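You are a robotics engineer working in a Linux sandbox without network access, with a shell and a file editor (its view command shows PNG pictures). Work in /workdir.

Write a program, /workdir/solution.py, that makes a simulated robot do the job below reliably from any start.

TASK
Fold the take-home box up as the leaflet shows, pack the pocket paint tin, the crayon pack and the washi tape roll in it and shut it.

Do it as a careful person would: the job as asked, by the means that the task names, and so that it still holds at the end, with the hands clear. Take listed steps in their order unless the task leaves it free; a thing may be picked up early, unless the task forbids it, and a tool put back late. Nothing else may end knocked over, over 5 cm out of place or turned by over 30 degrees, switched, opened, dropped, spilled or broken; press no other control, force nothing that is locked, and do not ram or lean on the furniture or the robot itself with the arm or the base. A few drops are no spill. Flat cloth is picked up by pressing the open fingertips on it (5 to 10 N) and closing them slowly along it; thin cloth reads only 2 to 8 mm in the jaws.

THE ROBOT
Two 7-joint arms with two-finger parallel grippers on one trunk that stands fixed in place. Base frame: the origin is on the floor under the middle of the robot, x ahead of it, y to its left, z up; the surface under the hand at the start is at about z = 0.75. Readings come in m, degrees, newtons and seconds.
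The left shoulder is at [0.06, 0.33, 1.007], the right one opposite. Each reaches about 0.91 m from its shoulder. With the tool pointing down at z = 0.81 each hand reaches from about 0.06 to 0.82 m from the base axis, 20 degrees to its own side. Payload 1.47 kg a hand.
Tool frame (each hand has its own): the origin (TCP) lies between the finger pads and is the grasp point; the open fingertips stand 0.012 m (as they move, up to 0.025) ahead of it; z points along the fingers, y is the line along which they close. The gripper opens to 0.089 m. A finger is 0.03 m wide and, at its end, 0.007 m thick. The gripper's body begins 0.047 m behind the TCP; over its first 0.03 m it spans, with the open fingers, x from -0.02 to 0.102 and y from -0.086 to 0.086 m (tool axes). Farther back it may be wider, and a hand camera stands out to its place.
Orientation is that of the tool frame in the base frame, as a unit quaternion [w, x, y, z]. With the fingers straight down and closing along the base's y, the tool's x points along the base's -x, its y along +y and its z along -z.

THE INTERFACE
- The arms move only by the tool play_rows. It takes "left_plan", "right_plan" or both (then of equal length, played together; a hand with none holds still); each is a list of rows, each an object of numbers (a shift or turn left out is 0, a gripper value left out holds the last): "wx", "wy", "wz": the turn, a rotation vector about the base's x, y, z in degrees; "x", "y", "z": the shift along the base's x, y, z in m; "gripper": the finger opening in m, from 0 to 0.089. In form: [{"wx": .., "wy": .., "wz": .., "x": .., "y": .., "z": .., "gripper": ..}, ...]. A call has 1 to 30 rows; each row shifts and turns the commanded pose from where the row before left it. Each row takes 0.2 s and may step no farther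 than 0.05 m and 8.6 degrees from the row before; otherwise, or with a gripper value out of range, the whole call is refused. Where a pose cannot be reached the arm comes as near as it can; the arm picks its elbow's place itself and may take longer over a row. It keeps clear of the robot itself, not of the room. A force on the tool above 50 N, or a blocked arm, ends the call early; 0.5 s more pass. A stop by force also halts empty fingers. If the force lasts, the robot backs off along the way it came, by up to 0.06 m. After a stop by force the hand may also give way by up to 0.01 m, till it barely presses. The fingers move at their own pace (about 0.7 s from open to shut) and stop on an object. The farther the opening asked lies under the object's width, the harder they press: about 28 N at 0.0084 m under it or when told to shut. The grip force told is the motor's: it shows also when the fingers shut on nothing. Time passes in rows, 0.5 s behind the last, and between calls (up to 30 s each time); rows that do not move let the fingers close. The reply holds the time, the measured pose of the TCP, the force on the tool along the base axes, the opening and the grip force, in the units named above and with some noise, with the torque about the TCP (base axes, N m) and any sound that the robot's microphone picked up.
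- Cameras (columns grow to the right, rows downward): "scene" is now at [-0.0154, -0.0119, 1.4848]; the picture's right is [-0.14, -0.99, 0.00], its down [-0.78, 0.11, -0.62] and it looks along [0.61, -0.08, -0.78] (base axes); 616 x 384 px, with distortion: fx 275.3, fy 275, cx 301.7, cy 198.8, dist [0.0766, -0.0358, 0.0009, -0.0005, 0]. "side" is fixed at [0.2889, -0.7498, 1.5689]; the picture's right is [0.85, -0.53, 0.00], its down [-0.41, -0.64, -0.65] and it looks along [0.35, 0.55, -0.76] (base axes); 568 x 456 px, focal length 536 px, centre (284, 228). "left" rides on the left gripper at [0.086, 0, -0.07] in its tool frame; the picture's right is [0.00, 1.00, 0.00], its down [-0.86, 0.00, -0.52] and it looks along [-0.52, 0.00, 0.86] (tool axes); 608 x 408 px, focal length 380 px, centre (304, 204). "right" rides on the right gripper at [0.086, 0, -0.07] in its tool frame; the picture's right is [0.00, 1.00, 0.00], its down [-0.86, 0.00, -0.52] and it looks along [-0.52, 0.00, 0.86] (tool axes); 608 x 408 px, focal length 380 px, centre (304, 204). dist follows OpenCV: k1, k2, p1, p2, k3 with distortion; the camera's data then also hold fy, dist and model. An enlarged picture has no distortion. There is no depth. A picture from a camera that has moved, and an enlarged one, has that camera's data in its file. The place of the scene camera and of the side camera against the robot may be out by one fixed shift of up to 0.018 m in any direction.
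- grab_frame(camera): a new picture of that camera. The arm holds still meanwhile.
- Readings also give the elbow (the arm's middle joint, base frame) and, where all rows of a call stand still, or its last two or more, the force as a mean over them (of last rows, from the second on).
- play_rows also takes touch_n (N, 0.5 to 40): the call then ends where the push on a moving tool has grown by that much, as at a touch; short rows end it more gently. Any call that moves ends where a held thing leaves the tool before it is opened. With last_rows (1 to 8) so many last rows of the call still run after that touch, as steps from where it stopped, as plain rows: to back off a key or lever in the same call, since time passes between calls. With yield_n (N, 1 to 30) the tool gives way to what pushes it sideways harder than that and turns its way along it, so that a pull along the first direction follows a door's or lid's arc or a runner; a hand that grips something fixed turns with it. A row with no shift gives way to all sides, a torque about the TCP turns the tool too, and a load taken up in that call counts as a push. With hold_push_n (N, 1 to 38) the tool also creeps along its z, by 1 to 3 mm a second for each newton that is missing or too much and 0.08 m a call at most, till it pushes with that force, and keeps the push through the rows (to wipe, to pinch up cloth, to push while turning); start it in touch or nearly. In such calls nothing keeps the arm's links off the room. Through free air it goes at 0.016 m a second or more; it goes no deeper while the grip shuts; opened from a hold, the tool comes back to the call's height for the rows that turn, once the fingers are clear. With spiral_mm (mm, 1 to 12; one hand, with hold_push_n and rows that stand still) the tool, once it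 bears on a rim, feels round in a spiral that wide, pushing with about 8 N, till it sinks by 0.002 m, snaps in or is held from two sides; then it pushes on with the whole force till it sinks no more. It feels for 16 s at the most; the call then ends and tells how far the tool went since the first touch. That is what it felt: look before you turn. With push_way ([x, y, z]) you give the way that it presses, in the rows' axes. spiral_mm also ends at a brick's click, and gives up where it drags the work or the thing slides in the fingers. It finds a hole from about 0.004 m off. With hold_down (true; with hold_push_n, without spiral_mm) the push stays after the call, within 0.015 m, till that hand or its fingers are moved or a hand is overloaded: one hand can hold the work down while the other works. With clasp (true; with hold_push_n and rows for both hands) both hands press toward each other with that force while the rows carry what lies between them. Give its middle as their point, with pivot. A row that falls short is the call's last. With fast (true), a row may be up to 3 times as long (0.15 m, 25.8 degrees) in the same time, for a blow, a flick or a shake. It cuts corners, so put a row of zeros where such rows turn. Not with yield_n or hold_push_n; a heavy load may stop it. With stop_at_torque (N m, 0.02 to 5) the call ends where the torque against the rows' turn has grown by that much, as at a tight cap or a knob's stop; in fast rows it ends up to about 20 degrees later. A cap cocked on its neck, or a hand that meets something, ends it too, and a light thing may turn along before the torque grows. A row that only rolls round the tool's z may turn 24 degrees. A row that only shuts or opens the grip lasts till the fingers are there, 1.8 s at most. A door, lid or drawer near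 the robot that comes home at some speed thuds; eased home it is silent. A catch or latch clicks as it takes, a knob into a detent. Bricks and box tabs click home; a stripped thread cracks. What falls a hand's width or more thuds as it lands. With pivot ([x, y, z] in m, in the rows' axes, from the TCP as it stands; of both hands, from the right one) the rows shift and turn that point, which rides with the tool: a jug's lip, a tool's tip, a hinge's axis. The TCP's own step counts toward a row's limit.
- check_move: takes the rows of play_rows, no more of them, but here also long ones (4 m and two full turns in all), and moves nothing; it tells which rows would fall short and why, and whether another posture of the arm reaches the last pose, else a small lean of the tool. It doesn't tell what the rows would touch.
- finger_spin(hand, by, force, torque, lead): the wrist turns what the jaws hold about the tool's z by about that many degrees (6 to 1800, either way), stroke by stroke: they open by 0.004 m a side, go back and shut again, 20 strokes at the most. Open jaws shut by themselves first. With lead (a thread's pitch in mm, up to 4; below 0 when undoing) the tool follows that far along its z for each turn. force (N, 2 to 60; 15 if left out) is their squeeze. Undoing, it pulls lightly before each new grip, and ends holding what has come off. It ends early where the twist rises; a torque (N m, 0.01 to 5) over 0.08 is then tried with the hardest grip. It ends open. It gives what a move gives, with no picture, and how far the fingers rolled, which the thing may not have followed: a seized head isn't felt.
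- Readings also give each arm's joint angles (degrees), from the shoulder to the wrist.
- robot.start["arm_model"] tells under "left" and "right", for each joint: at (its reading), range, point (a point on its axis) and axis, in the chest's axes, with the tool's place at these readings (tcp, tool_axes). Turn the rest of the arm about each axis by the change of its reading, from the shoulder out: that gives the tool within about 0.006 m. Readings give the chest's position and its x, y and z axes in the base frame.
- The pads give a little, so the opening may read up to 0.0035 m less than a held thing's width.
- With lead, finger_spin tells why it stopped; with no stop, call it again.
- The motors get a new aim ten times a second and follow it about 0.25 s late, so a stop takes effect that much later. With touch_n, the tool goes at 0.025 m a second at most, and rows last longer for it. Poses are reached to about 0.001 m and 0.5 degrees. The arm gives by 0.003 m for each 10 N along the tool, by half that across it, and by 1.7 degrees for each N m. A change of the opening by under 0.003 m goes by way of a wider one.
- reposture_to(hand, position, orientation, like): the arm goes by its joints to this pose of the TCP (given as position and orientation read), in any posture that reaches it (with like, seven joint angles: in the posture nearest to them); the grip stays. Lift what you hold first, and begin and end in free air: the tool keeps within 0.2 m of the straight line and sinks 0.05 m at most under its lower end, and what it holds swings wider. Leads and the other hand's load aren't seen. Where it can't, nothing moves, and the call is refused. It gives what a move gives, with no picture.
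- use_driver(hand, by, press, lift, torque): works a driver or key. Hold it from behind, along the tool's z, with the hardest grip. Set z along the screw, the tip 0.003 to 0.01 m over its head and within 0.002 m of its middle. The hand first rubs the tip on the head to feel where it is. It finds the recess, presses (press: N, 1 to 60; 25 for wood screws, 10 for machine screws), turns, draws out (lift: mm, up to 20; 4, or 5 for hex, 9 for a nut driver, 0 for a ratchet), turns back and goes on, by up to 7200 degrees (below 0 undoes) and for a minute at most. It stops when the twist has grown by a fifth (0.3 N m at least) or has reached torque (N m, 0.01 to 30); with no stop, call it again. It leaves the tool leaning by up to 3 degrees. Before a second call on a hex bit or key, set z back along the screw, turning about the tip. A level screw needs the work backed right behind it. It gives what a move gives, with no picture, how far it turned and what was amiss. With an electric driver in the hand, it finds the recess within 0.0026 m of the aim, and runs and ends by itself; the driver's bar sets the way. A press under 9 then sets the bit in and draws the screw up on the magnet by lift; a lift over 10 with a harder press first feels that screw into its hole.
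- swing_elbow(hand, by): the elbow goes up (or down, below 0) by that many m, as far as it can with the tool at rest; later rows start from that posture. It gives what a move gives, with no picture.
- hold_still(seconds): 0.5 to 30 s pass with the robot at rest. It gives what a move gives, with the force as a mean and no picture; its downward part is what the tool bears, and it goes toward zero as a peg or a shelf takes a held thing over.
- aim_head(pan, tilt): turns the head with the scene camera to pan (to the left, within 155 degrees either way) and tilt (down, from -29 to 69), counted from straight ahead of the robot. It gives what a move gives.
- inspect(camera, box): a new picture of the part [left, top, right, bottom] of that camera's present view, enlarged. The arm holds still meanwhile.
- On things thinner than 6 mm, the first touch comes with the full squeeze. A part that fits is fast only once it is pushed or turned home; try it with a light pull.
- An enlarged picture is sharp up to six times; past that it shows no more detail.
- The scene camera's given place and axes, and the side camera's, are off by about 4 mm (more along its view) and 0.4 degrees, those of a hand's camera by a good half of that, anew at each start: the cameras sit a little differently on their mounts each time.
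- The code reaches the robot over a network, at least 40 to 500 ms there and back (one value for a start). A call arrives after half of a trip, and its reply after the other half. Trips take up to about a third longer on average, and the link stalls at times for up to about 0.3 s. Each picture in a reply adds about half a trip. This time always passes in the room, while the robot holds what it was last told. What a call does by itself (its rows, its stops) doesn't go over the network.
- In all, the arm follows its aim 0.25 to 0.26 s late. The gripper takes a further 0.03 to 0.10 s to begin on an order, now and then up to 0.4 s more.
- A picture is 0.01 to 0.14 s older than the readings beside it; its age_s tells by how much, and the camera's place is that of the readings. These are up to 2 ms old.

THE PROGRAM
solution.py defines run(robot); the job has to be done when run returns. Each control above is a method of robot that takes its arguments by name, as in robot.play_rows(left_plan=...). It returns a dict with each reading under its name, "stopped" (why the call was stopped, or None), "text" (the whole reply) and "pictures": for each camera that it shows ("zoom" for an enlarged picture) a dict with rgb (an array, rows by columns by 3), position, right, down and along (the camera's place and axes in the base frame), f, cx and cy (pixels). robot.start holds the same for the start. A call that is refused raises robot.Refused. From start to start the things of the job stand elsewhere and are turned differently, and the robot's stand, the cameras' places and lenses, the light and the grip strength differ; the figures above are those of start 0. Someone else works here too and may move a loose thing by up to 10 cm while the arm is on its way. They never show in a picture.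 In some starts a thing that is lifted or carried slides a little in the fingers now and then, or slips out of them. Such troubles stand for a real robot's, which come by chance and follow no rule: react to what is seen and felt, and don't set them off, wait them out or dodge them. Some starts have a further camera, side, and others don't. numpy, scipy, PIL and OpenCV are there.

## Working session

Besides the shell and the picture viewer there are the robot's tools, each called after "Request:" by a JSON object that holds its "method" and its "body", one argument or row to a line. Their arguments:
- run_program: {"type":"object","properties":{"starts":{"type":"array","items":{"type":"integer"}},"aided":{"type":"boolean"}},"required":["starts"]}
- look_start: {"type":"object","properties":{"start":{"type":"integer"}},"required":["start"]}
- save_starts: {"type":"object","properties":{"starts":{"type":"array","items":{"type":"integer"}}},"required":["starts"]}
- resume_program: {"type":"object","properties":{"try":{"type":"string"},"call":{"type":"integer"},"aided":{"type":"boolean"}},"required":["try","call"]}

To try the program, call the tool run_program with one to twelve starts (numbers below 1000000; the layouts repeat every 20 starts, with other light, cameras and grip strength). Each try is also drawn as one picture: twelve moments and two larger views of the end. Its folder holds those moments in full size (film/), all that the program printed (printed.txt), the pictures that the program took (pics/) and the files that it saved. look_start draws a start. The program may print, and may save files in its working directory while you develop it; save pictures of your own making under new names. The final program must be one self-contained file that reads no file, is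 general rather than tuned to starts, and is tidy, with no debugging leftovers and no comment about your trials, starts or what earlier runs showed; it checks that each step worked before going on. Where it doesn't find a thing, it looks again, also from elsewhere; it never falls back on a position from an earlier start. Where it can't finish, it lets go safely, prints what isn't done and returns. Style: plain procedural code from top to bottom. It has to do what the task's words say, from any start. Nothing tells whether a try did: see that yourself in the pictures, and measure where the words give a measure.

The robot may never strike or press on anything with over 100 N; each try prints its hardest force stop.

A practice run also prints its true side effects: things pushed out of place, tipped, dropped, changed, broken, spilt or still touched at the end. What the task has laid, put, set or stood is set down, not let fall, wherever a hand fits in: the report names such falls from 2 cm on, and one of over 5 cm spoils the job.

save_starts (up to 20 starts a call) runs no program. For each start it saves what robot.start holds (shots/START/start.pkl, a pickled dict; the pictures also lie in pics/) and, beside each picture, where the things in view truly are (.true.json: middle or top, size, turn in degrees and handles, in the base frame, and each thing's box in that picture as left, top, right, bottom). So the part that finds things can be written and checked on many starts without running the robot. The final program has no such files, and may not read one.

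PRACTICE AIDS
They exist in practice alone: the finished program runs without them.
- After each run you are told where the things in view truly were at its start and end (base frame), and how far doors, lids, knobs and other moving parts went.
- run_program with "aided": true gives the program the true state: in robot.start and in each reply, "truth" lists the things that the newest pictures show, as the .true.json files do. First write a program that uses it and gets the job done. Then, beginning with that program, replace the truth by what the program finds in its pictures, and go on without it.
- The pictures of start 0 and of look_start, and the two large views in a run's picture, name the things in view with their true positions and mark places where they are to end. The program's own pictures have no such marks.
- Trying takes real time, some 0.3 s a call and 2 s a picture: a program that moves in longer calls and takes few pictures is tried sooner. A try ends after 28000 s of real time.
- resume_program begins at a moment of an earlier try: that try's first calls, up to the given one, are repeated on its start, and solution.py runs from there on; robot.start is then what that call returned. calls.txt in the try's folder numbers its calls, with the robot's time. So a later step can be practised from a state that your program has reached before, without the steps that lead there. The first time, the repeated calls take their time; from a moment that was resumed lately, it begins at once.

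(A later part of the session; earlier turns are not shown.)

```bash
cd /workdir; cat runs/093_start312/looks.txt | tail -40; dev/ts runs/093_start312 345 400; cat runs/093_start312/stops.txt | cut -c1-1500 | head -40
```

```text
#5 fold the back ears @120 t=225
  L122 (441,-121,3.8)
  L129 (441,-120,3.8) ebN=87
  L135 (441,-120,3.8) ebF=92
#6 fold the front ears @139 t=270
  L145 (441,-120,3.9) efF=-32
  L152 (441,-120,3.9)
  L159 (442,-120,3.9) efN=83
  L165 (441,-120,3.9) efF=88
#7 fold and lock the front wall @169 t=334
  L172 (441,-120,3.9)
  L188 (441,-121,4.0) A=3 B=58 C=7
  L197 (442,-121,3.9) A=38 B=61 C=4
  L225 (440,-121,4.0) A=91 B=90 C=90 sF=90 sN=88 efN=90
#7 fold and lock the front wall @225 t=439
  L226 (441,-121,4.0)
  L232 (441,-121,4.1)
  L243 (441,-121,4.0)
#8 raise the back wall @243 t=471
  L249 (440,-121,4.1)
  L256 (440,-121,4.1)
  L266 (441,-120,3.9) lid=8
  L280 (441,-121,4.0) bk=27
#9 fold the near wing @280 t=548
  L281 (441,-121,4.0)
  L294 (441,-121,4.2) lid=10 wN=67
  L307 (442,-121,4.7) wN=90
#10 fold the far wing @307 t=604
  L308 (442,-121,4.7)
  L321 (442,-121,4.4) wF=67
  L334 (442,-121,4.2) wF=93
#11 fold the flap @334 t=660
  L335 (442,-121,4.2)
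  L347 (442,-121,4.1) bk=24 fl=54
#12 pack the items @347 t=683
  L354 (441,-120,4.2) lid=12
  L376 (440,-121,4.3)
#12 pack the items @387 t=763
  L388 (440,-121,4.3)
#12 pack the items @400 t=790
380 {'left_plan': [{'x': 0.0011005786022972189, 'y': -0.0003996807815458254, 'z': 8.405139472893098e-05, 'wx': -0.0014116697915661166, 'wy': 0.018100672010110765, 'wz': 7.995697997033368}, {'x': 0.0011005786022972189, 'y': -0.0003996807815458254, 'z': 8.405139472881729e-05, 'wx': -0.0014116697915661559, 'wy': 0.018100672010110765, 'wz': 7.995697997033368}, {'x': 0.0011005786022973325, 'y': -0.0003996807815458254, 'z': 8.405139472893098e-05, 'wx': -0.0014116697915661466, 'wy': 0.018100672010110758, 'wz': 7.9956979970333615}, {'x': 0.0011005786022972189, 'y': -0.0003996807815458254, 'z': 8.405139472881729e-05, 'wx': -0.0014116697915660932, 'wy': 0.01810067201011077, 'wz': 7.995697997033376}, {'x': 0.0011005786022972189, 'y': -0.0003996807815458254, 'z': 8.405139472893098e-05, 'wx': -0.0014116697915661093, 'wy': 0.018100672010110792, 'wz': 7.9956979970333695}, {'x': 0.0011005786022972189, 'y': -0.0003996807815458254, 'z': 8.405139472881729e-05, 'wx': -0.0014116697915661446, 'wy': 0.018100672010110758, 'wz': 7.995697997033362}, {'x': 0.0011005786022972189, 'y': -0.0003996807815458254, 'z': 8.405139472893098e-05, 'wx': -0.0014116697915661234, 'wy': 0.01810067201011072, 'wz': 7.995697997033356}, {'x': 0.0011005786022973325, 'y': -0.0003996807815458254, 'z': 8.405139472881729e-05, 'wx': -0.0014116697915661242, 'wy': 0.018100672010110792, 'wz': 7.995697997033382}, {'x': 0.0011005786022972189, 'y': -0.0003996807815458254, 'z': 8.405139472893098e-05, 'wx': -0.0014116697915661227, 'wy':
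t: 746.8
left_position: [0.6819, 0.1143, 0.8717]
left_orientation: [0.001, -0.049, 0.999, 0.002]
left_contact_force: [-0.3, -0.5, 0.2]
left_wrist_torque: [-0.01, 0.03, -0.02]
left_grip_width: 0.0795
left_gripper_force: 0.1
left_joint angles: [57.0, 80.5, -95.0, 66.2, 83.1, 98.2, 175.5]
left_elbow: [0.2612, 0.1156, 1.0611]
left hand out of reach, approached as far as the arm can: row 14 (row 14: joint 7 at its end (1 is at the shoulder); short by 0.001 m and 8.0 degrees)
right_position: [0.3298, -0.5001, 1.0403]
right_orientation: [-0.001, 0.94, 0.341, -0.001]
right_contact_force: [0.8, -1.1, -0.2]
right_wrist_torque: [0.0, -0.01, -0.03]
right_grip_width: 0.0004
right_gripper_force: 22.8
right_joint angles: [-27.2, -31.5, -3.9, 133.7, -2.1, 77.9, -70.0]
right_elbow: [-0.0346, -0.2842, 1.284]
left joints allow a turn about the tool's z of: [350.0, 0.0]
chest position: [0.0, -0.0001, 1.0068]
chest axes: [[1.0, -0.0002, 0.0], [0.0002, 1.0, -0.0001], [0.0, 0.0001, 1.0]]
head pan, tilt: [-8.1, 55.0]
384 {'left_plan': [{'x': -0.02925, 'y': 0.026308333333333322, 'z': 0.01976666666666665, 'wx': 0.0, 'wy': 0.0, 'wz': 0.0}, {'x': -0.02925, 'y': 0.026308333333333336, 'z': 0.01976666666666665, 'wx': 0.0, 'wy': 0.0, 'wz': 0.0}, {'x': -0.02925, 'y': 0.02630833333333331, 'z': 0.019766666666666766, 'wx': 0.0, 'wy': 0.0, 'wz': 0.0}, {'x': -0.02925, 'y': 0.026308333333333336, 'z': 0.01976666666666665, 'wx': 0.0, 'wy': 0.0, 'wz': 0.0}, {'x': -0.02925, 'y': 0.026308333333333336, 'z': 0.01976666666666665, 'wx': 0.0, 'wy': 0.0, 'wz': 0.0}, {'x': -0.02925, 'y': 0.026308333333333336, 'z': 0.01976666666666665, 'wx': 0.0, 'wy': 0.0, 'wz': 0.0}, {'x': -0.010323529411764697, 'y': 0.009285294117647084, 'z': 0.0023529411764706084, 'wx': -0.0029323900653929137, 'wy': -0.008056675489700101, 'wz': 7.904931701006144},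 {'x': -0.010323529411764697, 'y': 0.009285294117647027, 'z': 0.0023529411764706084, 'wx': -0.0029323900653929064, 'wy': -0.008056675489700101, 'wz': 7.904931701006148}, {'x': -0.010323529411764752, 'y': 0.009285294117647084, 'z': 0.002352941176470495, 'wx': -0.002932390065392917, 'wy': -0.008056675489700101, 'wz': 7.904931701006144}, {'x': -0.010323529411764697, 'y': 0.009285294117647027, 'z': 0.0023529411764706084, 'wx': -0.002932390065392919, 'wy': -0.008056675489700097, 'wz': 7.904931701006142}, {'x': -0.010323529411764697, 'y': 0.009285294117647084, 'z': 0.0023529411764706084, 'wx': -0.0029323900653929116, 'wy': -0.008056675489700103, 'wz': 7.904931701006156}, {'x': -0.010323529411
t: 754.2
left_position: [0.4163, 0.3533, 1.0239]
left_orientation: [0.004, -0.603, 0.798, 0.001]
left_contact_force: [0.4, -0.2, -0.7]
left_wrist_torque: [0.01, -0.01, 0.03]
left_grip_width: 0.0888
left_gripper_force: 0.0
left_joint angles: [37.8, 110.2, -154.6, 119.6, 74.4, 154.8, 175.4]
left_elbow: [0.305, 0.1705, 0.9493]
left hand out of reach, approached as far as the arm can: row 15 (row 15: the arm would meet the robot's body; short by 0.005 m and 2.0 degrees)
right_position: [0.3302, -0.4997, 1.0402]
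right_orientation: [-0.001, 0.94, 0.341, -0.001]
right_contact_force: [0.1, -0.6, -0.3]
right_wrist_torque: [-0.01, 0.01, -0.04]
right_grip_width: 0.0004
right_gripper_force: 22.3awk: fatal: cannot open file `/workdir/runs/runs/093_start312/trace.txt' for reading: No such file or directory
```

```bash
cd /workdir; cat dev/tr; dev/ts 093_start312 197 243; echo; cat runs/093_start307/looks.txt | sed -n '/#7/,/#10/p'
```

```text
#!/bin/bash
awk -v a=$2 -v b=$3 '$1>=a&&$1<=b' /workdir/runs/$1/trace.txt | grep -v "stow\.\|rise\." | cut -d' ' -f1,3- | sed 's/_run_code\.//; s/\. / /g; s/\.\]/]/g; s/  */ /g; s/\[ /[/g; s/STOP stopped in//'
198 bend_front:1094 L[-0.3 188.6 69.2] F[1 1 -0] g0.0/23
199 roll_front:1099 L[-1.2 152.5 48 ] F[0 0 -1] g45.8/0
200 roll_front:1100 L[-0.1 85 59.2] F[1 3 0] g47.2/1
201 roll_front:1103 L[-0.8 67.7 58.5] F[-2 3 -1] g56.6/2
202 roll_front:1103 L[-0.7 64.6 52.1] F[-2 4 2] g54.4/2
203 roll_front:1103 L[-0.4 64.4 45.4] F[-1 3 3] g51.3/2
204 roll_front:1103 L[-0.2 65.4 38.8] F[-0 5 4] g47.2/2
205 roll_front:1103 L[0.4 67.4 33.4] F[-2 8 8] g41.6/4
206 roll_front:1103 L[0.5 70.3 29.3] F[-1 6 9] g36.1/5
207 roll_front:1103 L[1.3 70.5 22.7] F[-1 8 9] g35.2/5
208 roll_front:1106 L[0.8 70.2 9.1] F[-1 8 8] g35.5/6
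209 roll_front:1108 L[0.9 73 7.6] F[-0 5 5] g30.4/4
210 roll_front:1108 L[0.8 75.3 7.5] F[1 4 4] g25.9/14
211 roll_front:1108 L[0.9 77.9 8 ] F[2 2 4] g21.0/24
212 roll_front:1108 L[0.9 81.1 7.8] F[1 1 4] g14.7/20
213 roll_front:1109 L[0.9 81.4 7.8] F[1 6 7] g14.1/19
214 grip:199 L[0.5 83.8 9.2] F[0 -1 -1] g44.2/0heard: click, click
217 stow:233 L[-74.8 560 265 ] F[-1 0 -0] g44.2/0
219 stow:239 L[-73.8 557.7 265.2] F[0 -0 -0] g0.0/21
222 stow:233 R[-135.8 -372.8 267.1] F[1 0 1] g0.1/23
224 stow:239 R[-137.2 -370.2 265.8] F[0 0 0] g0.1/23
227 approach:252 R[-3.7 -41.7 13.5] F[0 0 -1] g0.1/23
228 hold:283 R[-2.8 -42.1 4.8] F[-1 -1 1] g0.1/22  TOUCH
229 press:258 R[-2.7 -42 3.8] F[-4 -2 12] g0.1/23
230 press:258 R[-2.6 -42 3.4] F[-6 -1 25] g0.1/23
231 press:258 R[-2.5 -42 3.5] F[-2 -2 24] g0.1/22
233 approach:252 L[-0.4 83.7 112.2] F[-0 -0 -0] g0.0/22
234 fold_front:1128 L[-1.7 83.9 67.3] F[0 0 -0] g0.0/22
235 fold_front:1129 L[-0.7 83.9 56.7] F[0 0 2] g0.0/22  TOUCH 
236 press:258 L[-0.5 82.5 55.6] F[-4 7 22] g0.0/22
237 press:258 L[-0.4 82.4 55.5] F[-7 9 29] g0.0/22
240 stow:233 L[-69.2 560.4 263.9] F[-0 -1 0] g0.0/21
242 stow:239 L[-71.6 557.1 265.8] F[0 -1 -0] g0.0/22

#7 fold and lock the front wall @181 t=348
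  L184 (451,-112,-0.6)
  L206 (451,-113,-0.5) B=59 C=7
  L214 (451,-113,-0.4) A=41 B=50 sF=85
  L237 (451,-113,0.3) A=43 B=47 C=21 sF=89
#7 fold and lock the front wall @237 t=447
  L238 (451,-113,0.3) C=19
  L244 (451,-113,0.4) A=46 C=16 efN=88
  L273 (452,-113,0.1) A=90 B=90 C=90 sF=91 sN=88 efF=90
#8 raise the back wall @273 t=511
  L279 (452,-112,0.0)
  L287 (452,-112,0.0)
  L295 (452,-112,-0.3) efN=86 lid=7
  L308 (452,-115,-0.2) bk=28
#9 fold the near wing @308 t=581
  L310 (452,-115,-0.2)
  L323 (452,-115,-0.3) wN=63
  L336 (452,-114,-0.0) lid=9 wN=59
  L343 (450,-113,0.2) wN=86
#9 fold the near wing @343 t=651
  L344 (450,-113,0.1)
  L352 (450,-114,0.1)
  L365 (451,-114,0.4) wN=92
#10 fold the far wing @365 t=693
```

```bash
cd /workdir; cat runs/093_start318/looks.txt | sed -n '/#4/,/#7/p'; cut -c1-200 runs/093_start318/stops.txt | head -30; cat runs/092_start318/printed.txt; cat runs/092_start307/printed.txt
```

```text
#4 fold the second side @115 t=233
  L116 (359,-41,9.8)
  L123 (360,-41,9.8)
  L137 (360,-41,9.6) sF=18
  L150 (359,-41,9.1) sF=90 efF=-43 ebF=-34
#5 fold the back ears @150 t=316
  L153 (359,-41,9.1)
  L160 (362,-39,11.2) sN=81 ebN=92
  L175 (362,-39,11.0) sF=83 efF=-32 ebF=82
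#5 fold the back ears @175 t=371
  L176 (362,-39,11.0)
  L182 (363,-39,11.0)
#6 fold the front ears @187 t=399
  L193 (363,-39,11.0)
  L199 (363,-39,11.0)
  L206 (363,-39,11.0) sN=85 efN=82
  L212 (363,-39,11.0) sF=89 efF=84
#7 fold and lock the front wall @216 t=461
163 {'right_plan': [{'x': 0.0, 'y': 0.0, 'z': 0.00273034959569668, 'wx': 0.0, 'wy': 0.0, 'wz': 0.0, 'gripper': 0.048}, {'x': 0.0, 'y': 0.0, 'z': 0.0013453778275526248, 'wx': 0.0, 'wy': 0.0, 'wz': 0.0,
t: 350.6
left_position: [0.3495, 0.0219, 0.7761]
left_orientation: [0.218, 0.972, 0.083, 0.021]
left_contact_force: [-3.0, 3.7, 8.7]
left_wrist_torque: [-0.36, 0.31, -0.08]
left_grip_width: 0.0012
left_gripper_force: 2.3
left_joint angles: [-9.5, 15.8, 58.4, 149.9, 56.2, 0.5, -1.1]
left_elbow: [0.1737, 0.3027, 1.2816]
right_position: [0.4428, -0.0743, 0.7955]
right_orientation: [-0.003, 0.633, 0.774, 0.001]
right_contact_force: [0.4, -1.3, 0.6]
right_wrist_torque: [0.0, 0.01, 0.0]
right_grip_width: 0.0263
right_gripper_force: 0.5
right_joint angles: [8.0, 16.0, 25.4, 130.3, -10.9, 35.7, -60.0]
right_elbow: [0.1807, -0.2917, 1.2749]
right joints allow a turn about the tool's z of: [250.0, -150.0]
chest position: [-0.0001, 0.0, 1.007]
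chest axes: [[1.0, 0.0, 0.0], [0.0, 1.0, -0.0001], [0.0, 0.0001, 1.0]]
head pan, tilt: [-8.0, 54.9]
stops so far: 1, the hardest at 50 N
stopped in row 3 (left hand): the force on the tool passed its limit at 50 N (the readings are from after the stop); the commanded pose is now the measured one
solution.py:532: RuntimeWarning: overflow encountered in multiply
  return cv2.distanceTransform((mask == 0).astype(np.uint8), cv2.DIST_L2, 5) * CELL
Could not fold the back ears: the right hand was stopped in row 3 (left hand): the force on the tool passed its limit at 50 N (the readings are from after the stop); the commanded pose is now the measured one.
Could not fold the near wing: the right hand cannot reach there.
Could not fold the near wing: the right hand cannot reach there.
Could not fold the near wing: the right hand cannot reach there.
Could not fold the near wing: the right hand cannot reach there.
Could not fold the near wing: the right hand cannot reach there.
Not done: fold the near wing, fold the far wing, fold the flap, pack the items, shut the lid.
solution.py:532: RuntimeWarning: overflow encountered in multiply
  return cv2.distanceTransform((mask == 0).astype(np.uint8), cv2.DIST_L2, 5) * CELL
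Could not fold the back ears: the right hand was stopped in row 13 (left hand): the force on the tool passed its limit at 50 N (the readings are from after the stop); the commanded pose is now the measured one.
Could not fold the near wing: the right hand cannot reach there.
Could not fold the near wing: the right hand cannot reach there.
Could not fold the near wing: the near wing does not stand square.
The box is folded, packed and shut.
```

```bash
cd /workdir; dev/tr 093_start318 150 187; echo; dev/ts 093_start307 214 237; dev/tr 093_start307 308 365
```

```text
151 brace.press:258 L[0.2 50.8 3.8] F[1 -3 15] g0.0/22 J6=-0
152 brace.press:258 L[0.2 50.9 3.8] F[-0 0 17] g0.0/22 J6=0
154 fold_ears.approach:252 R[-0.6 -191.7 130 ] F[0 0 -0] g50.2/0 L[0.3 50.8 3.8] F[-0 -1 14] g0.0/23
155 fold_ears.fold_ear:1022 R[-145 -105.1 22.5] F[0 -0 -1] g10.0/0 L[0.3 50.8 3.9] F[-1 -1 12] g0.0/22
156 fold_ears.fold_ear:1023 R[-74.9 -52 22.4] F[0 -1 0] g62.9/0 L[1.5 51.7 3.6] F[1 0 14] g0.0/23
157 fold_ears.fold_ear:1025 R[-74.8 -52.2 21.5] F[-0 -1 1] g17.3/1 L[1.5 51.7 3.6] F[1 0 12] g0.0/23
158 fold_ears.fold_ear:1026 R[-56.8 -53.2 21.7] F[0 0 0] g82.1/0 L[1.5 51.6 3.6] F[0 -0 13] g0.0/23
159 fold_ears.fold_ear:1027 R[-1 -189.5 129.9] F[1 0 0] g50.1/0 L[1.4 51.7 3.6] F[2 1 14] g0.0/22
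161 fold_ears.fold_ear:1022 R[144.8 -105.5 21.7] F[0 0 -0] g10.1/0 L[-0.3 50.2 3.6] F[1 0 13] g0.0/22
162 fold_ears.fold_ear:1023 R[72.9 -52.6 22.2] F[-0 0 0] g63.0/1 L[-0.6 50.2 3.6] F[0 -0 14] g0.0/22
163 fold_ears.fold_ear:1025 R[72.2 -50.5 20.7] F[0 -1 1] g26.3/0 L[-0.8 51.4 4.1] F[-2 4 9] g1.2/2  row 3 (left hand): the force on the tool passed i
164 let_go.grip:199 R[71.8 -50.5 24.1] F[-1 0 -0] g56.6/0 L[-0.9 49.9 4.9] F[-0 2 5] g0.1/0
167 let_go.stow:233 R[-120.8 -447 268.1] F[-1 0 0] g56.6/0 L[-0.4 49.8 4.8] F[1 0 4] g0.1/0
169 let_go.stow:239 R[-120.7 -446.8 265.5] F[1 -0 -0] g0.1/21 L[-0.5 49.8 4.8] F[1 0 4] g0.1/0
172 let_go.stow:233 L[58.5 464.3 265.6] F[-1 -1 -0] g0.1/0
174 let_go.stow:239 L[59.5 465.6 265.6] F[0 0 -0] g0.1/0
177 hold.approach:252 L[-1.2 52.1 12.2] F[-0 1 1] g0.1/0 J6=2
178 fold_ears.hold:283 L[-0.2 52.3 5.4] F[1 -0 2] g0.1/0  row 1 (left hand): the force on the tool changed J6=0
179 hold.press:258 L[-0.3 52.2 4.5] F[-1 3 7] g0.1/0 J6=0
180 brace.press:258 L[-0.4 53.3 3.1] F[-0 5 13] g0.1/0 J6=-1
181 brace.press:258 L[-0.3 53.5 2.8] F[-1 1 16] g0.8/3 J6=-1
183 fold_ears.approach:252 R[1.2 -189.7 130.4] F[0 -0 1] g50.4/0 L[-1 54.2 2.8] F[0 0 14] g1.2/2
185 fold_ears.stow:233 R[-120.9 -445.6 267 ] F[0 1 -0] g50.4/0 L[-0.9 54.3 2.7] F[-1 2 14] g1.2/3
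187 fold_ears.stow:239 R[-119.2 -445.2 265.9] F[0 0 0] g0.2/22 L[-0.9 54.2 2.6] F[-1 1 15] g1.2/3

215 bend_front:1094 L[1 189.9 69.9] F[-1 -0 1] g0.0/22
216 roll_front:1099 L[0.4 153.4 47.6] F[0 -0 -0] g45.5/0
217 roll_front:1100 L[0.5 85.9 59.4] F[1 2 -1] g46.9/1
218 roll_front:1103 L[0.7 68 59 ] F[-1 4 -2] g56.8/3
219 roll_front:1103 L[1.7 73.7 50 ] F[-0 9 0] g63.4/23
220 roll_front:1103 L[1.8 73.7 45.6] F[-1 10 5] g60.7/22
221 roll_front:1103 L[2 71.8 42 ] F[-3 11 11] g59.2/24
222 roll_front:1103 L[2.2 69.7 39.6] F[-4 7 15] g58.8/24
223 roll_front:1103 L[2.5 68.5 34.9] F[-0 1 12] g58.8/22
224 roll_front:1103 L[2.3 69.6 31.2] F[-3 4 14] g58.5/22
226 grip:199 L[0.6 70.4 70.4] F[-1 1 0] g88.8/0
229 stow:233 L[-126.3 544.4 277.1] F[1 1 -0] g88.4/0
231 stow:239 L[-123.6 542.3 265.4] F[0 -0 0] g0.5/22
234 stow:233 R[-119.8 -387.9 267 ] F[0 1 0] g0.2/22
236 stow:239 R[-118.2 -387.4 266 ] F[0 -1 -0] g0.2/22
309 brace.press:258 L[-0.9 -18.3 7.3] F[1 -2 29] g60.6/10
311 fold_wing.approach:252 R[-98 -220.9 89.7] F[1 -0 -1] g70.3/0 L[-0.5 -18.4 7.3] F[0 -2 28] g60.6/11
312 fold_wing:1229 R[-98.2 -220.2 90.8] F[0 -0 0] g4.2/4 L[-0.5 -18.3 7.3] F[1 -1 30] g60.6/10
313 fold_wing.grip:199 R[-98.4 -220.3 90.7] F[-0 -0 -0] g4.2/3 L[-0.5 -18.3 7.3] F[0 -1 28] g60.6/10
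314 fold_wing:1231 R[-67.4 -175.5 138.6] F[-1 -1 0] g4.6/3 L[-0.6 -18.2 7.3] F[1 -1 29] g60.6/11
315 fold_wing:1231 R[-62.7 -177.8 136.7] F[-1 -0 -0] g5.5/4 L[-0.6 -18.2 7.3] F[-1 -1 30] g60.6/10
316 fold_wing:1233 R[-82.5 -209.5 108.2] F[2 -2 1] g3.6/3 L[-0.7 -18.1 7.3] F[1 -1 29] g60.6/10
317 fold_wing:1234 R[-83 -209.3 108.2] F[0 -0 1] g29.9/0 L[-0.7 -17.8 7.1] F[-0 -1 30] g60.6/11
318 fold_wing:1235 R[-99.8 -218.5 181.5] F[0 -0 0] g29.9/0 L[-0.7 -17.8 7.1] F[1 -1 28] g60.6/10
320 fold_wing.stow:233 R[-120.5 -386.3 266.5] F[-1 0 0] g29.9/0 L[-0.6 -17.7 7.1] F[-0 -1 30] g60.6/10
322 fold_wing.stow:239 R[-120.8 -385.6 266 ] F[0 1 0] g0.0/22 L[-0.6 -17.7 7.1] F[-0 -1 30] g60.6/10
324 fold_wing.approach:252 R[-119 -227.7 144.8] F[-0 -0 0] g38.1/0 L[-0.7 -18.1 7.1] F[-0 1 30] g60.6/10
325 fold_wing:1242 R[-96.6 -227.2 77 ] F[1 0 0] g38.1/0 L[-0.6 -18.1 7.1] F[-1 -1 30] g60.6/10
326 fold_wing:1243 R[-94.4 -201.7 108 ] F[0 -1 -1] g38.1/0 L[-0.6 -18.1 7.1] F[1 -1 28] g60.6/10
327 fold_wing:1244 R[-54.8 -193.9 110.2] F[-4 -0 0] g36.2/3 L[-0.3 -18.1 7.1] F[1 -1 29] g60.6/10
328 fold_wing:1245 R[-54 -201.4 101.8] F[1 0 -0] g13.7/4 L[-0.3 -18.1 7.1] F[1 -1 29] g60.6/10
329 fold_wing.grip:199 R[-54.2 -201.3 101.9] F[1 1 0] g13.7/4 L[-0.4 -18.1 7.1] F[0 -2 29] g60.6/10
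330 fold_wing:1247 R[-55.4 -185.3 126.8] F[-5 -6 4] g70.1/0 L[-0.3 -18 7.1] F[1 -2 29] g60.6/10
331 fold_wing:1248 R[-105.7 -283.7 168.2] F[0 1 0] g70.1/0 L[0 -18.2 7.3] F[-0 -0 30] g60.6/10
333 fold_wing.stow:233 R[-121.5 -386 271.3] F[1 -1 -0] g70.1/0 L[-0.1 -18.1 7.3] F[0 -2 30] g60.6/10
335 fold_wing.stow:239 R[-120.1 -386.4 265.9] F[-1 0 0] g0.1/21 L[-0.1 -18.1 7.3] F[1 -1 29] g60.6/10
340 let_go.stow:233 L[-124.1 543.4 268.4] F[0 -0 0] g57.8/0
342 let_go.stow:239 L[-123 544.4 265.3] F[0 1 0] g0.0/21
345 hold.approach:252 L[-0.1 -19.7 16.2] F[0 0 0] g58.0/0
346 hold_for_l.hold:283 L[0.7 -19.1 8.3] F[-0 0 2] g58.3/0  row 1 (left hand): the force on the tool changed 
347 hold.press:258 L[1.6 -20.5 7.5] F[-2 5 14] g58.9/5
348 brace.press:258 L[1.9 -21 7.4] F[-5 7 31] g60.5/12
349 brace.press:258 L[1.1 -20.9 7.3] F[-2 1 28] g60.8/9
350 brace.press:258 L[0.7 -20.9 7.2] F[-3 0 29] g60.8/10
351 brace.press:258 L[0.3 -20.9 7.5] F[-2 -0 30] g60.8/10
353 fold_wing.approach:252 R[-117.8 -225.8 149.6] F[-1 -1 -0] g37.9/0 L[-0.5 -20.1 7.6] F[-1 1 30] g60.8/10
354 fold_wing:1242 R[-96.1 -222.6 79.6] F[-1 -0 0] g37.9/0 L[-0.5 -20.1 7.4] F[-1 0 30] g60.8/10
355 fold_wing:1243 R[-95.7 -198.2 110 ] F[0 0 0] g37.9/0 L[-0.5 -20.1 7.6] F[-1 0 30] g61.4/10
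356 fold_wing:1244 R[-54.8 -191.4 113.4] F[-2 -1 -0] g35.8/2 L[-0.3 -20.2 7.4] F[-2 -0 31] g60.5/10
357 fold_wing:1245 R[-54.2 -200 103.6] F[-1 1 -1] g12.0/3 L[-0.3 -20.2 7.4] F[-2 1 31] g60.5/10
358 fold_wing.grip:199 R[-54.1 -199.9 103.8] F[-1 0 -0] g12.0/3 L[-0.3 -20.2 7.4] F[-2 0 30] g60.5/11
359 fold_wing:1247 R[-55.3 -185.3 128.4] F[-5 -5 4] g70.2/0 L[-0 -20.2 7.4] F[-1 -1 29] g60.5/10
360 fold_wing:1248 R[-105 -280.6 172 ] F[1 1 -0] g70.2/0 L[-0 -20.2 7.4] F[-1 0 31] g60.5/10
362 fold_wing.stow:233 R[-122.8 -387.4 270.7] F[-0 -0 1] g70.2/0 L[-0 -20.2 7.4] F[-1 -1 28] g60.5/11
364 fold_wing.stow:239 R[-121.4 -386.4 265.6] F[-0 -0 -0] g0.0/20 L[-0 -20.1 7.4] F[-1 0 31] g60.5/11
```

```bash
cd /workdir; cat dev/rl.py; python dev/rl.py 093_start307:336 093_start307:343 093_start307:323 093_start307:214
```

```text
exec(open('dev/off.py').read())
# replay looks: rl.py run:n ...
ims=[]
def gettable(r):
    link.pop('table',0); return find_table(loadpic(sorted(glob.glob(f'runs/{r}/pics/*scene.png'))[-1][:-4],'scene'))
for a in sys.argv[1:]:
    r,n=a.split(':'); setgains(f'runs/{r}'); d=pickle.load(open(glob.glob(f'runs/{r}/look{int(n):04d}.pkl')[0],'rb')); model.update(d['model']); link['table']=np.unpackbits(d['table'])[:GRID[...,0].size].reshape(GRID.shape[:2]) if 'table' in d else gettable(r); sh=mark_surroundings(sort_colours(d['shot'],'scene'))
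    sc=[round(likeness(sh,{**model,**g})) for g in d['guesses']]; ok=fit_box(sh,d['guesses'])
    print(a,ok,{k:(round(model[k]),d['truth'].get(k)) for k in d['guesses'][0]},np.array(sc)-max(sc) if len(sc)<30 else ''); ims.append(draw(sh))
ims=[cv2.resize(i,(680,424)) for i in ims]
if len(ims)%2: ims.append(ims[0]*0)
Image.fromarray(np.vstack([np.hstack(ims[i:i+2]) for i in range(0,len(ims),2)])).save('pics/m.png')
093_start307:336 True {'near wing': (59, None)} [    0 -3544 -2622 -1784 -3538 -3312 -3422 -3308]
093_start307:343 True {'near wing': (86, None)} [-3221 -3334 -9290 -8288 -7010 -5466 -3821 -2003 -3513 -3150     0]
093_start307:323 True {'near wing': (62, None)} [    0 -8529 -7500 -6298 -4851 -3105 -1258]
093_start307:214 True {'front wall': (37, None), 'wall top': (60, None), 'inner wall': (3, None)} 
```

View /workdir/pics/m.png

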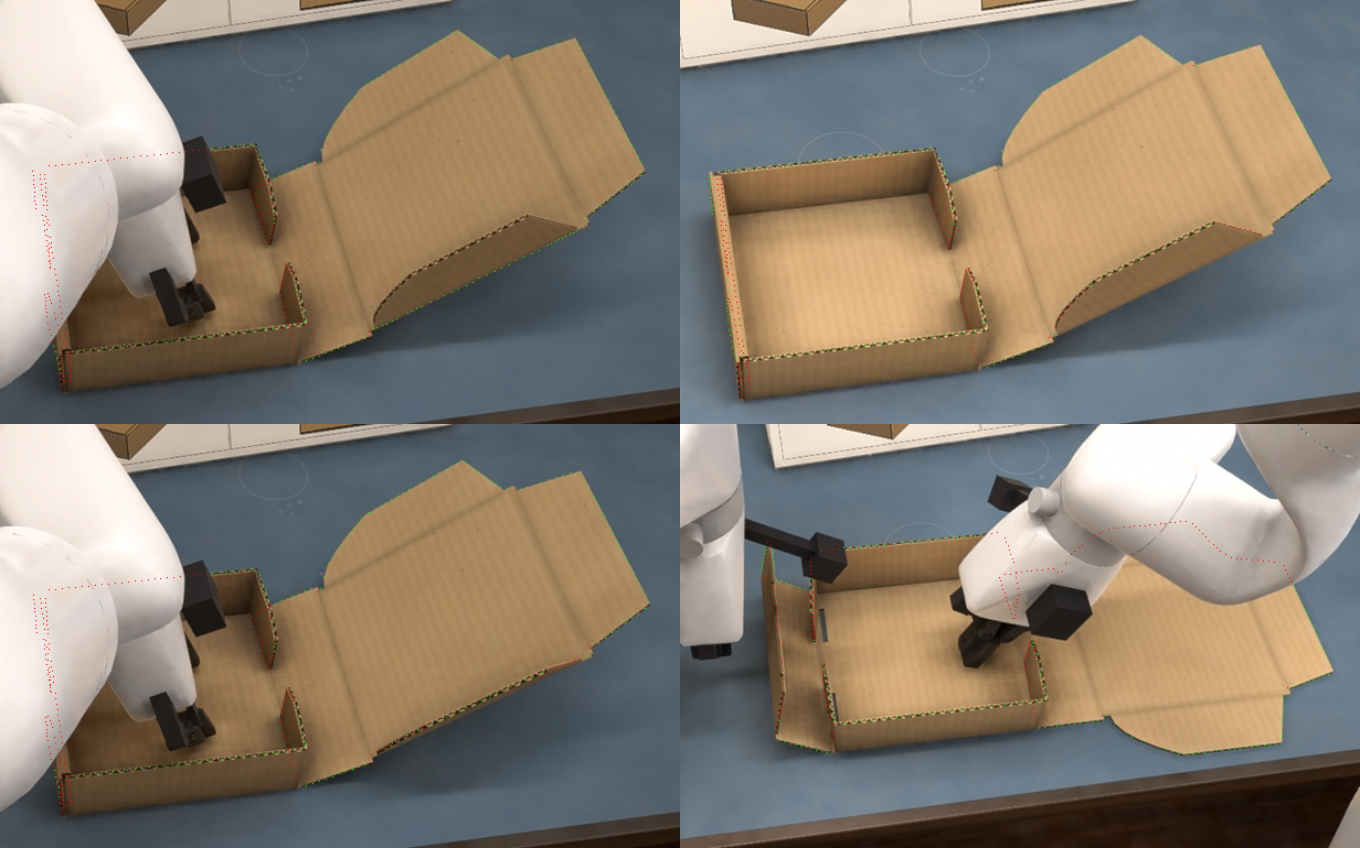

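```bash
cd /workdir; for d in runs/08[0-6]* runs/093*; do [ -f $d/trace.txt ] && echo "$d work=$(grep -o 'work.*' $d/printed.txt) $(grep -E 'J6=-?([0-9]|1[01])( |$)' $d/trace.txt | awk '{print $3}' | cut -d: -f1 | sort | uniq -c | awk '{printf "%s×%s ",$2,$1}')"; done; grep -l "passed its limit" runs/*/printed.txt | tr '\n' ' '; ls runs/092_start307/pics | grep png | tr '\n' ' '
```

```text
runs/080_start32 work= 
runs/081_start22 work= 
runs/082_start66 work= 
runs/086_start23 work=work [ 430. -130.    0.] 
runs/086_start28 work=work [480. -90.   2.] 
runs/086_start51 work=work [ 430. -140.    4.] 
runs/093_start307 work=work [ 450. -110.    0.] 
runs/093_start312 work=work [ 440. -120.    4.] brace.press×13 fold_side.hold×2 hold.approach×2 hold.press×2 
runs/093_start318 work=work [360. -40.  10.] brace.press×8 fold_ears.hold×1 fold_side.hold×1 hold.approach×2 hold.press×2 
runs/015_start7/printed.txt runs/016_start7/printed.txt runs/017_start13/printed.txt runs/021_start17/printed.txt runs/022_start17/printed.txt runs/023_start17/printed.txt runs/023_start7/printed.txt runs/031_start17/printed.txt runs/038_start17/printed.txt runs/042_start17/printed.txt runs/048_start17/printed.txt runs/057_start12/printed.txt runs/059_start7/printed.txt runs/060_start7/printed.txt runs/062_start11/printed.txt runs/062_start16/printed.txt runs/062_start2/printed.txt runs/068_start11/printed.txt runs/073_start41/printed.txt runs/073_start44/printed.txt runs/073_start46/printed.txt runs/073_start54/printed.txt runs/073_start58/printed.txt runs/078_start22/printed.txt runs/078_start25/printed.txt runs/078_start27/printed.txt runs/078_start29/printed.txt runs/092_start307/printed.txt runs/092_start318/printed.txt runs/093_start307/printed.txt runs/093_start318/printed.txt 000_left.png 000_right.png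 000_scene.png 000_side.png 012_scene.png 016_right.png 019_right.png 023_right.png 030_zoom.png 031_scene.png 032_zoom.png 033_zoom.png 034_scene.png 037_left.png 052_left.png 060_zoom.png 069_zoom.png 087_zoom.png 104_zoom.png 111_zoom.png 124_zoom.png 125_zoom.png 132_zoom.png 148_zoom.png 164_zoom.png 166_zoom.png 174_zoom.png 190_zoom.png 191_scene.png 192_zoom.png 193_zoom.png 199_zoom.png 207_zoom.png 218_zoom.png 225_zoom.png 233_zoom.png 240_zoom.png 247_zoom.png 265_zoom.png 273_zoom.png 305_zoom.png 312_zoom.png 319_zoom.png 329_zoom.png 343_zoom.png 345_zoom.png 366_zoom.png 367_zoom.png 374_zoom.png 393_zoom.png 394_zoom.png 402_zoom.png 416_zoom.png 430_zoom.png 437_zoom.png 438_zoom.png 445_zoom.png 460_zoom.png 461_zoom.png 475_zoom.png 490_zoom.png 491_zoom.png 502_zoom.png 509_zoom.png 510_zoom.png 511_zoom.png 512_zoom.png 515_left.png 528_left.png 533_zoom.png 536_left.png 549_left.png 554_zoom.png 557_left.png 569_left.png 574_zoom.png 575_zoom.png 582_zoom.png 600_zoom.png 
```

```bash
cd /workdir; cd runs/092_start307/pics; python ../../../dev/mont.py ../../../pics/m.png 4 0.3 164_zoom.png 166_zoom.png 174_zoom.png 190_zoom.png 191_scene.png 192_zoom.png 199_zoom.png 207_zoom.png; cd ../../092_start318; ls pics | grep png | tr '\n' ' '; cat ../../dev/mont.py
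```

```text
000_left.png 000_right.png 000_scene.png 000_side.png 013_scene.png 017_right.png 021_right.png 025_right.png 031_zoom.png 032_scene.png 033_zoom.png 034_zoom.png 035_scene.png 038_left.png 055_left.png 058_left.png 074_left.png 081_zoom.png 090_zoom.png 106_zoom.png 122_zoom.png 129_zoom.png 141_zoom.png 143_zoom.png 150_zoom.png 164_zoom.png 180_zoom.png 183_zoom.png 191_zoom.png 209_zoom.png 210_scene.png 211_zoom.png 212_zoom.png 218_zoom.png 226_zoom.png 237_zoom.png 243_zoom.png 251_zoom.png 258_zoom.png 265_zoom.png 287_zoom.png 296_zoom.png 330_zoom.png 337_zoom.png 343_zoom.png 353_zoom.png 367_zoom.png 369_zoom.png 388_zoom.png 389_zoom.png 396_zoom.png 415_zoom.png 416_zoom.png 422_zoom.png 445_zoom.png 446_zoom.png 453_zoom.png 472_zoom.png 473_zoom.png 479_zoom.png import sys
from PIL import Image, ImageDraw
out=sys.argv[1]; cols=int(sys.argv[2]); sc=float(sys.argv[3]); fs=sys.argv[4:]
ims=[Image.open(f).convert('RGB') for f in fs]
ims=[i.resize((int(i.width*sc),int(i.height*sc)),Image.LANCZOS) for i in ims]
w=max(i.width for i in ims); h=max(i.height for i in ims)
W=Image.new('RGB',(w*cols,h*((len(ims)+cols-1)//cols)))
for k,i in enumerate(ims):
    ImageDraw.Draw(i).text((3,3),fs[k].split('/')[-1],fill=(255,255,0)); W.paste(i,((k%cols)*w,(k//cols)*h))
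W.save(out)
```

View /workdir/pics/m.png

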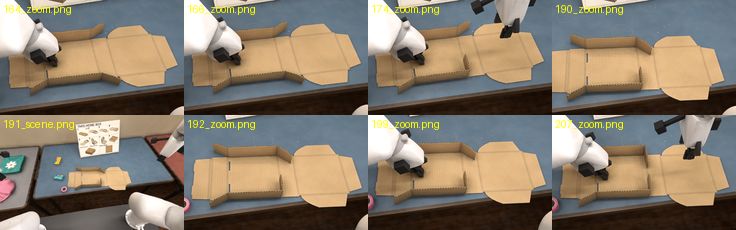

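```bash
cd /workdir; cp solution.py /tmp/sol_dev.py; cat > solution.py <<'EOF'
import numpy as np
def run(robot):
    def show(r):
        print(r['t'], r['stopped'], np.round(r['left_position'],4), r['left_contact_force'], r['left_joint angles'], np.round(r['right_position'],4), r['right_contact_force'], r['right_joint angles'])
    show(robot.start)
    for c in ('scene','side','left','right'):
        try: robot.grab_frame(camera=c)
        except robot.Refused as e: print(e)
    robot.inspect(camera='scene', box=[200,120,400,300])
    for i in range(4): show(robot.hold_still(seconds=1))
    for g,z in ((0.048,0.0027),(0.036,0.0013),(0.026,0.0007),(0.017,0.0003)):
        show(robot.play_rows(right_plan=[{'z':z,'gripper':g}]))
EOF
sed -n 160,166p runs/093_start318/calls.txt
```

```text
160 341.8 s inspect
161 345.2 s play_rows
162 349.0 s play_rows
163 350.6 s play_rows
164 352.2 s play_rows
165 354.0 s play_rows
166 355.4 s play_rows
```

Request:
{"method": "resume_program", "body": {
  "try": "093_start318",
  "call": 162
}}

```text
start 318: the program ran to its end; ended at 368 s after 13 calls; force stops 0; side effects: kit box is still touched; kit box left side is still touched; kit box left back ear is still touched; picture: runs/094_start318/film.png
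truly, at the start (base frame, m): take-home box middle [0.437, -0.002, 0.751], turned -179.0 degrees; pocket paint tin middle [0.483, 0.27, 0.759], turned -160.0 degrees; take-home box inside top [0.437, -0.004, 0.753], turned -179.0 degrees; crayon pack middle [0.258, 0.113, 0.759], turned -72.0 degrees; washi tape roll middle [0.317, 0.206, 0.759], turned -91.0 degrees; take-home box inner wall middle [0.435, 0.17, 0.751], turned to -0.0 degrees (shut 90.0, open 0.0); take-home box right back ear middle [0.33, -0.116, 0.751], turned to 0.0 degrees (shut 90.0, open 0.0); take-home box back wall middle [0.438, -0.115, 0.751], turned to -0.0 degrees (shut 90.0, open 0.0); take-home box wall top middle [0.435, 0.141, 0.751], turned to -0.0 degrees (shut 90.0, open 0.0); take-home box right side middle [0.329, -0.003, 0.751], turned to -0.0 degrees (shut 90.0, open 0.0); take-home box right lid wing middle [0.342, -0.228, 0.751], turned to 0.0 degrees (shut 90.0, open 0.0); take-home box lid middle [0.439, -0.223, 0.751], turned to 0.0 degrees (shut 90.0, open 0.0); take-home box front wall middle [0.436, 0.111, 0.751], turned to -0.0 degrees (shut 90.0, open 0.0); take-home box left back ear middle [0.546, -0.113, 0.751], turned to 0.0 degrees (shut 90.0, open 0.0); take-home box left front ear middle [0.544, 0.112, 0.751], turned to -0.0 degrees (shut 90.0, open 0.0); take-home box right front ear middle [0.328, 0.109, 0.751], turned to -0.0 degrees (shut 90.0, open 0.0)
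truly, at the end (base frame, m): take-home box middle [0.363, -0.039, 0.751], turned -169.0 degrees; pocket paint tin middle [0.483, 0.27, 0.759], turned -160.0 degrees; take-home box inside top [0.363, -0.041, 0.753], turned -169.0 degrees; crayon pack middle [0.327, 0.305, 0.759], turned -72.0 degrees; washi tape roll middle [0.421, 0.347, 0.759], turned -91.0 degrees; take-home box left back ear middle [0.444, -0.079, 0.777], turned to 164.9 degrees (shut 90.0, open 0.0); take-home box left side middle [0.441, -0.024, 0.778], turned to 93.7 degrees (shut 90.0, open 0.0); take-home box front wall middle [0.341, 0.072, 0.752], turned to 0.1 degrees (shut 90.0, open 0.0); take-home box wall top middle [0.336, 0.102, 0.752], turned to -0.0 degrees (shut 90.0, open 0.0); take-home box right side middle [0.279, -0.055, 0.778], turned to 82.7 degrees (shut 90.0, open 0.0); take-home box back wall middle [0.384, -0.15, 0.751], turned to 0.0 degrees (shut 90.0, open 0.0); take-home box left front ear middle [0.437, 0.085, 0.779], turned to -33.8 degrees (shut 90.0, open 0.0); take-home box right front ear middle [0.244, 0.048, 0.776], turned to -31.6 degrees (shut 90.0, open 0.0); take-home box inner wall middle [0.33, 0.13, 0.752], turned to -0.0 degrees (shut 90.0, open 0.0); take-home box right back ear middle [0.324, -0.131, 0.782], turned to 90.2 degrees (shut 90.0, open 0.0); take-home box left lid wing middle [0.501, -0.241, 0.752], turned to 0.0 degrees (shut 90.0, open 0.0)
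truly, parts that move: take-home box inner wall turns from 90 (shut) to 0 (open) degrees: -0 at the start, -0 to -0 on the way, -0 at the end; take-home box right back ear turns from 90 (shut) to 0 (open) degrees: 0 at the start, -67.2 to 167.9 on the way, 90.2 at the end; take-home box back wall turns from 90 (shut) to 0 (open) degrees: -0 at the start, -0 to 0.1 on the way, 0 at the end; take-home box wall top turns from 90 (shut) to 0 (open) degrees: -0 at the start, -0 to -0 on the way, -0 at the end; take-home box right side turns from 90 (shut) to 0 (open) degrees: -0 at the start, -0 to 157.9 on the way, 82.7 at the end; take-home box right lid wing turns from 90 (shut) to 0 (open) degrees: 0 at the start, 0 to 0.1 on the way, 0.1 at the end; take-home box lid turns from 90 (shut) to 0 (open) degrees: 0 at the start, -0.1 to 0 on the way, -0 at the end; take-home box front wall turns from 90 (shut) to 0 (open) degrees: -0 at the start, -0 to 0.1 on the way, 0.1 at the end
349.0 None [0.35   0.0206 0.7756] [1.5, 0.0, 13.7] [-9.2, 16.3, 58.2, 149.8, 56.1, 0.0, -1.1] [ 0.4438 -0.0761  0.7922] [-1.2, -0.1, 0.6] [8.1, 16.4, 25.0, 130.3, -11.5, 35.2, -59.7]
354.9 None [0.35   0.0206 0.7756] [0.6, 0.2, 13.5] [-9.2, 16.3, 58.3, 149.8, 56.1, 0.0, -1.1] [ 0.444  -0.0761  0.792 ] [-0.5, 0.0, 1.2] [8.1, 16.5, 25.0, 130.3, -11.4, 35.2, -59.7]
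356.9 None [0.35   0.0206 0.7756] [0.1, 0.5, 14.3] [-9.2, 16.3, 58.3, 149.8, 56.1, 0.0, -1.1] [ 0.444  -0.0761  0.792 ] [-0.1, 0.4, 1.1] [8.1, 16.5, 25.0, 130.3, -11.4, 35.2, -59.7]
358.9 None [0.35   0.0206 0.7756] [0.8, 0.2, 13.6] [-9.2, 16.3, 58.3, 149.8, 56.1, 0.0, -1.1] [ 0.444  -0.0761  0.792 ] [-1.2, -0.4, 1.5] [8.1, 16.5, 25.0, 130.3, -11.4, 35.2, -59.7]
360.9 None [0.35   0.0206 0.7756] [0.8, 0.3, 13.2] [-9.2, 16.3, 58.3, 149.8, 56.1, 0.0, -1.1] [ 0.444  -0.0761  0.792 ] [-0.7, 0.2, 0.6] [8.1, 16.5, 25.0, 130.3, -11.4, 35.2, -59.7]
362.6 None [0.35   0.0205 0.7756] [0.8, -0.5, 13.5] [-9.2, 16.3, 58.2, 149.7, 56.1, 0.0, -1.1] [ 0.4444 -0.0763  0.7948] [0.8, -0.7, -0.1] [7.9, 16.1, 25.2, 130.2, -11.1, 35.6, -60.0]
364.4 None [0.35   0.0205 0.7756] [0.7, 0.4, 13.8] [-9.2, 16.3, 58.2, 149.7, 56.1, 0.0, -1.1] [ 0.444 -0.076  0.796] [-0.7, -0.5, 0.2] [7.9, 15.9, 25.3, 130.3, -11.0, 35.8, -60.1]
365.8 None [0.35   0.0205 0.7756] [0.4, 0.7, 12.9] [-9.2, 16.3, 58.2, 149.7, 56.1, 0.0, -1.1] [ 0.4438 -0.0765  0.7971] [-0.2, 0.2, 0.6] [7.9, 15.8, 25.3, 130.2, -10.9, 35.9, -60.1]
367.3 None [0.35   0.0205 0.7756] [0.8, -0.6, 13.0] [-9.2, 16.3, 58.2, 149.7, 56.1, 0.0, -1.1] [ 0.4447 -0.0762  0.7973] [2.1, 0.9, 0.1] [7.9, 15.7, 25.3, 130.3, -10.9, 35.8, -60.0]
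```

```bash
cd /workdir; ls runs/094_start318/pics | grep png | tail -8; cd runs/094_start318/pics; python ../../../dev/mont.py ../../../pics/m.png 3 0.9 $(ls | grep png | tail -5)
```

```text
201_scene.png
202_side.png
203_left.png
204_right.png
205_zoom.png
```

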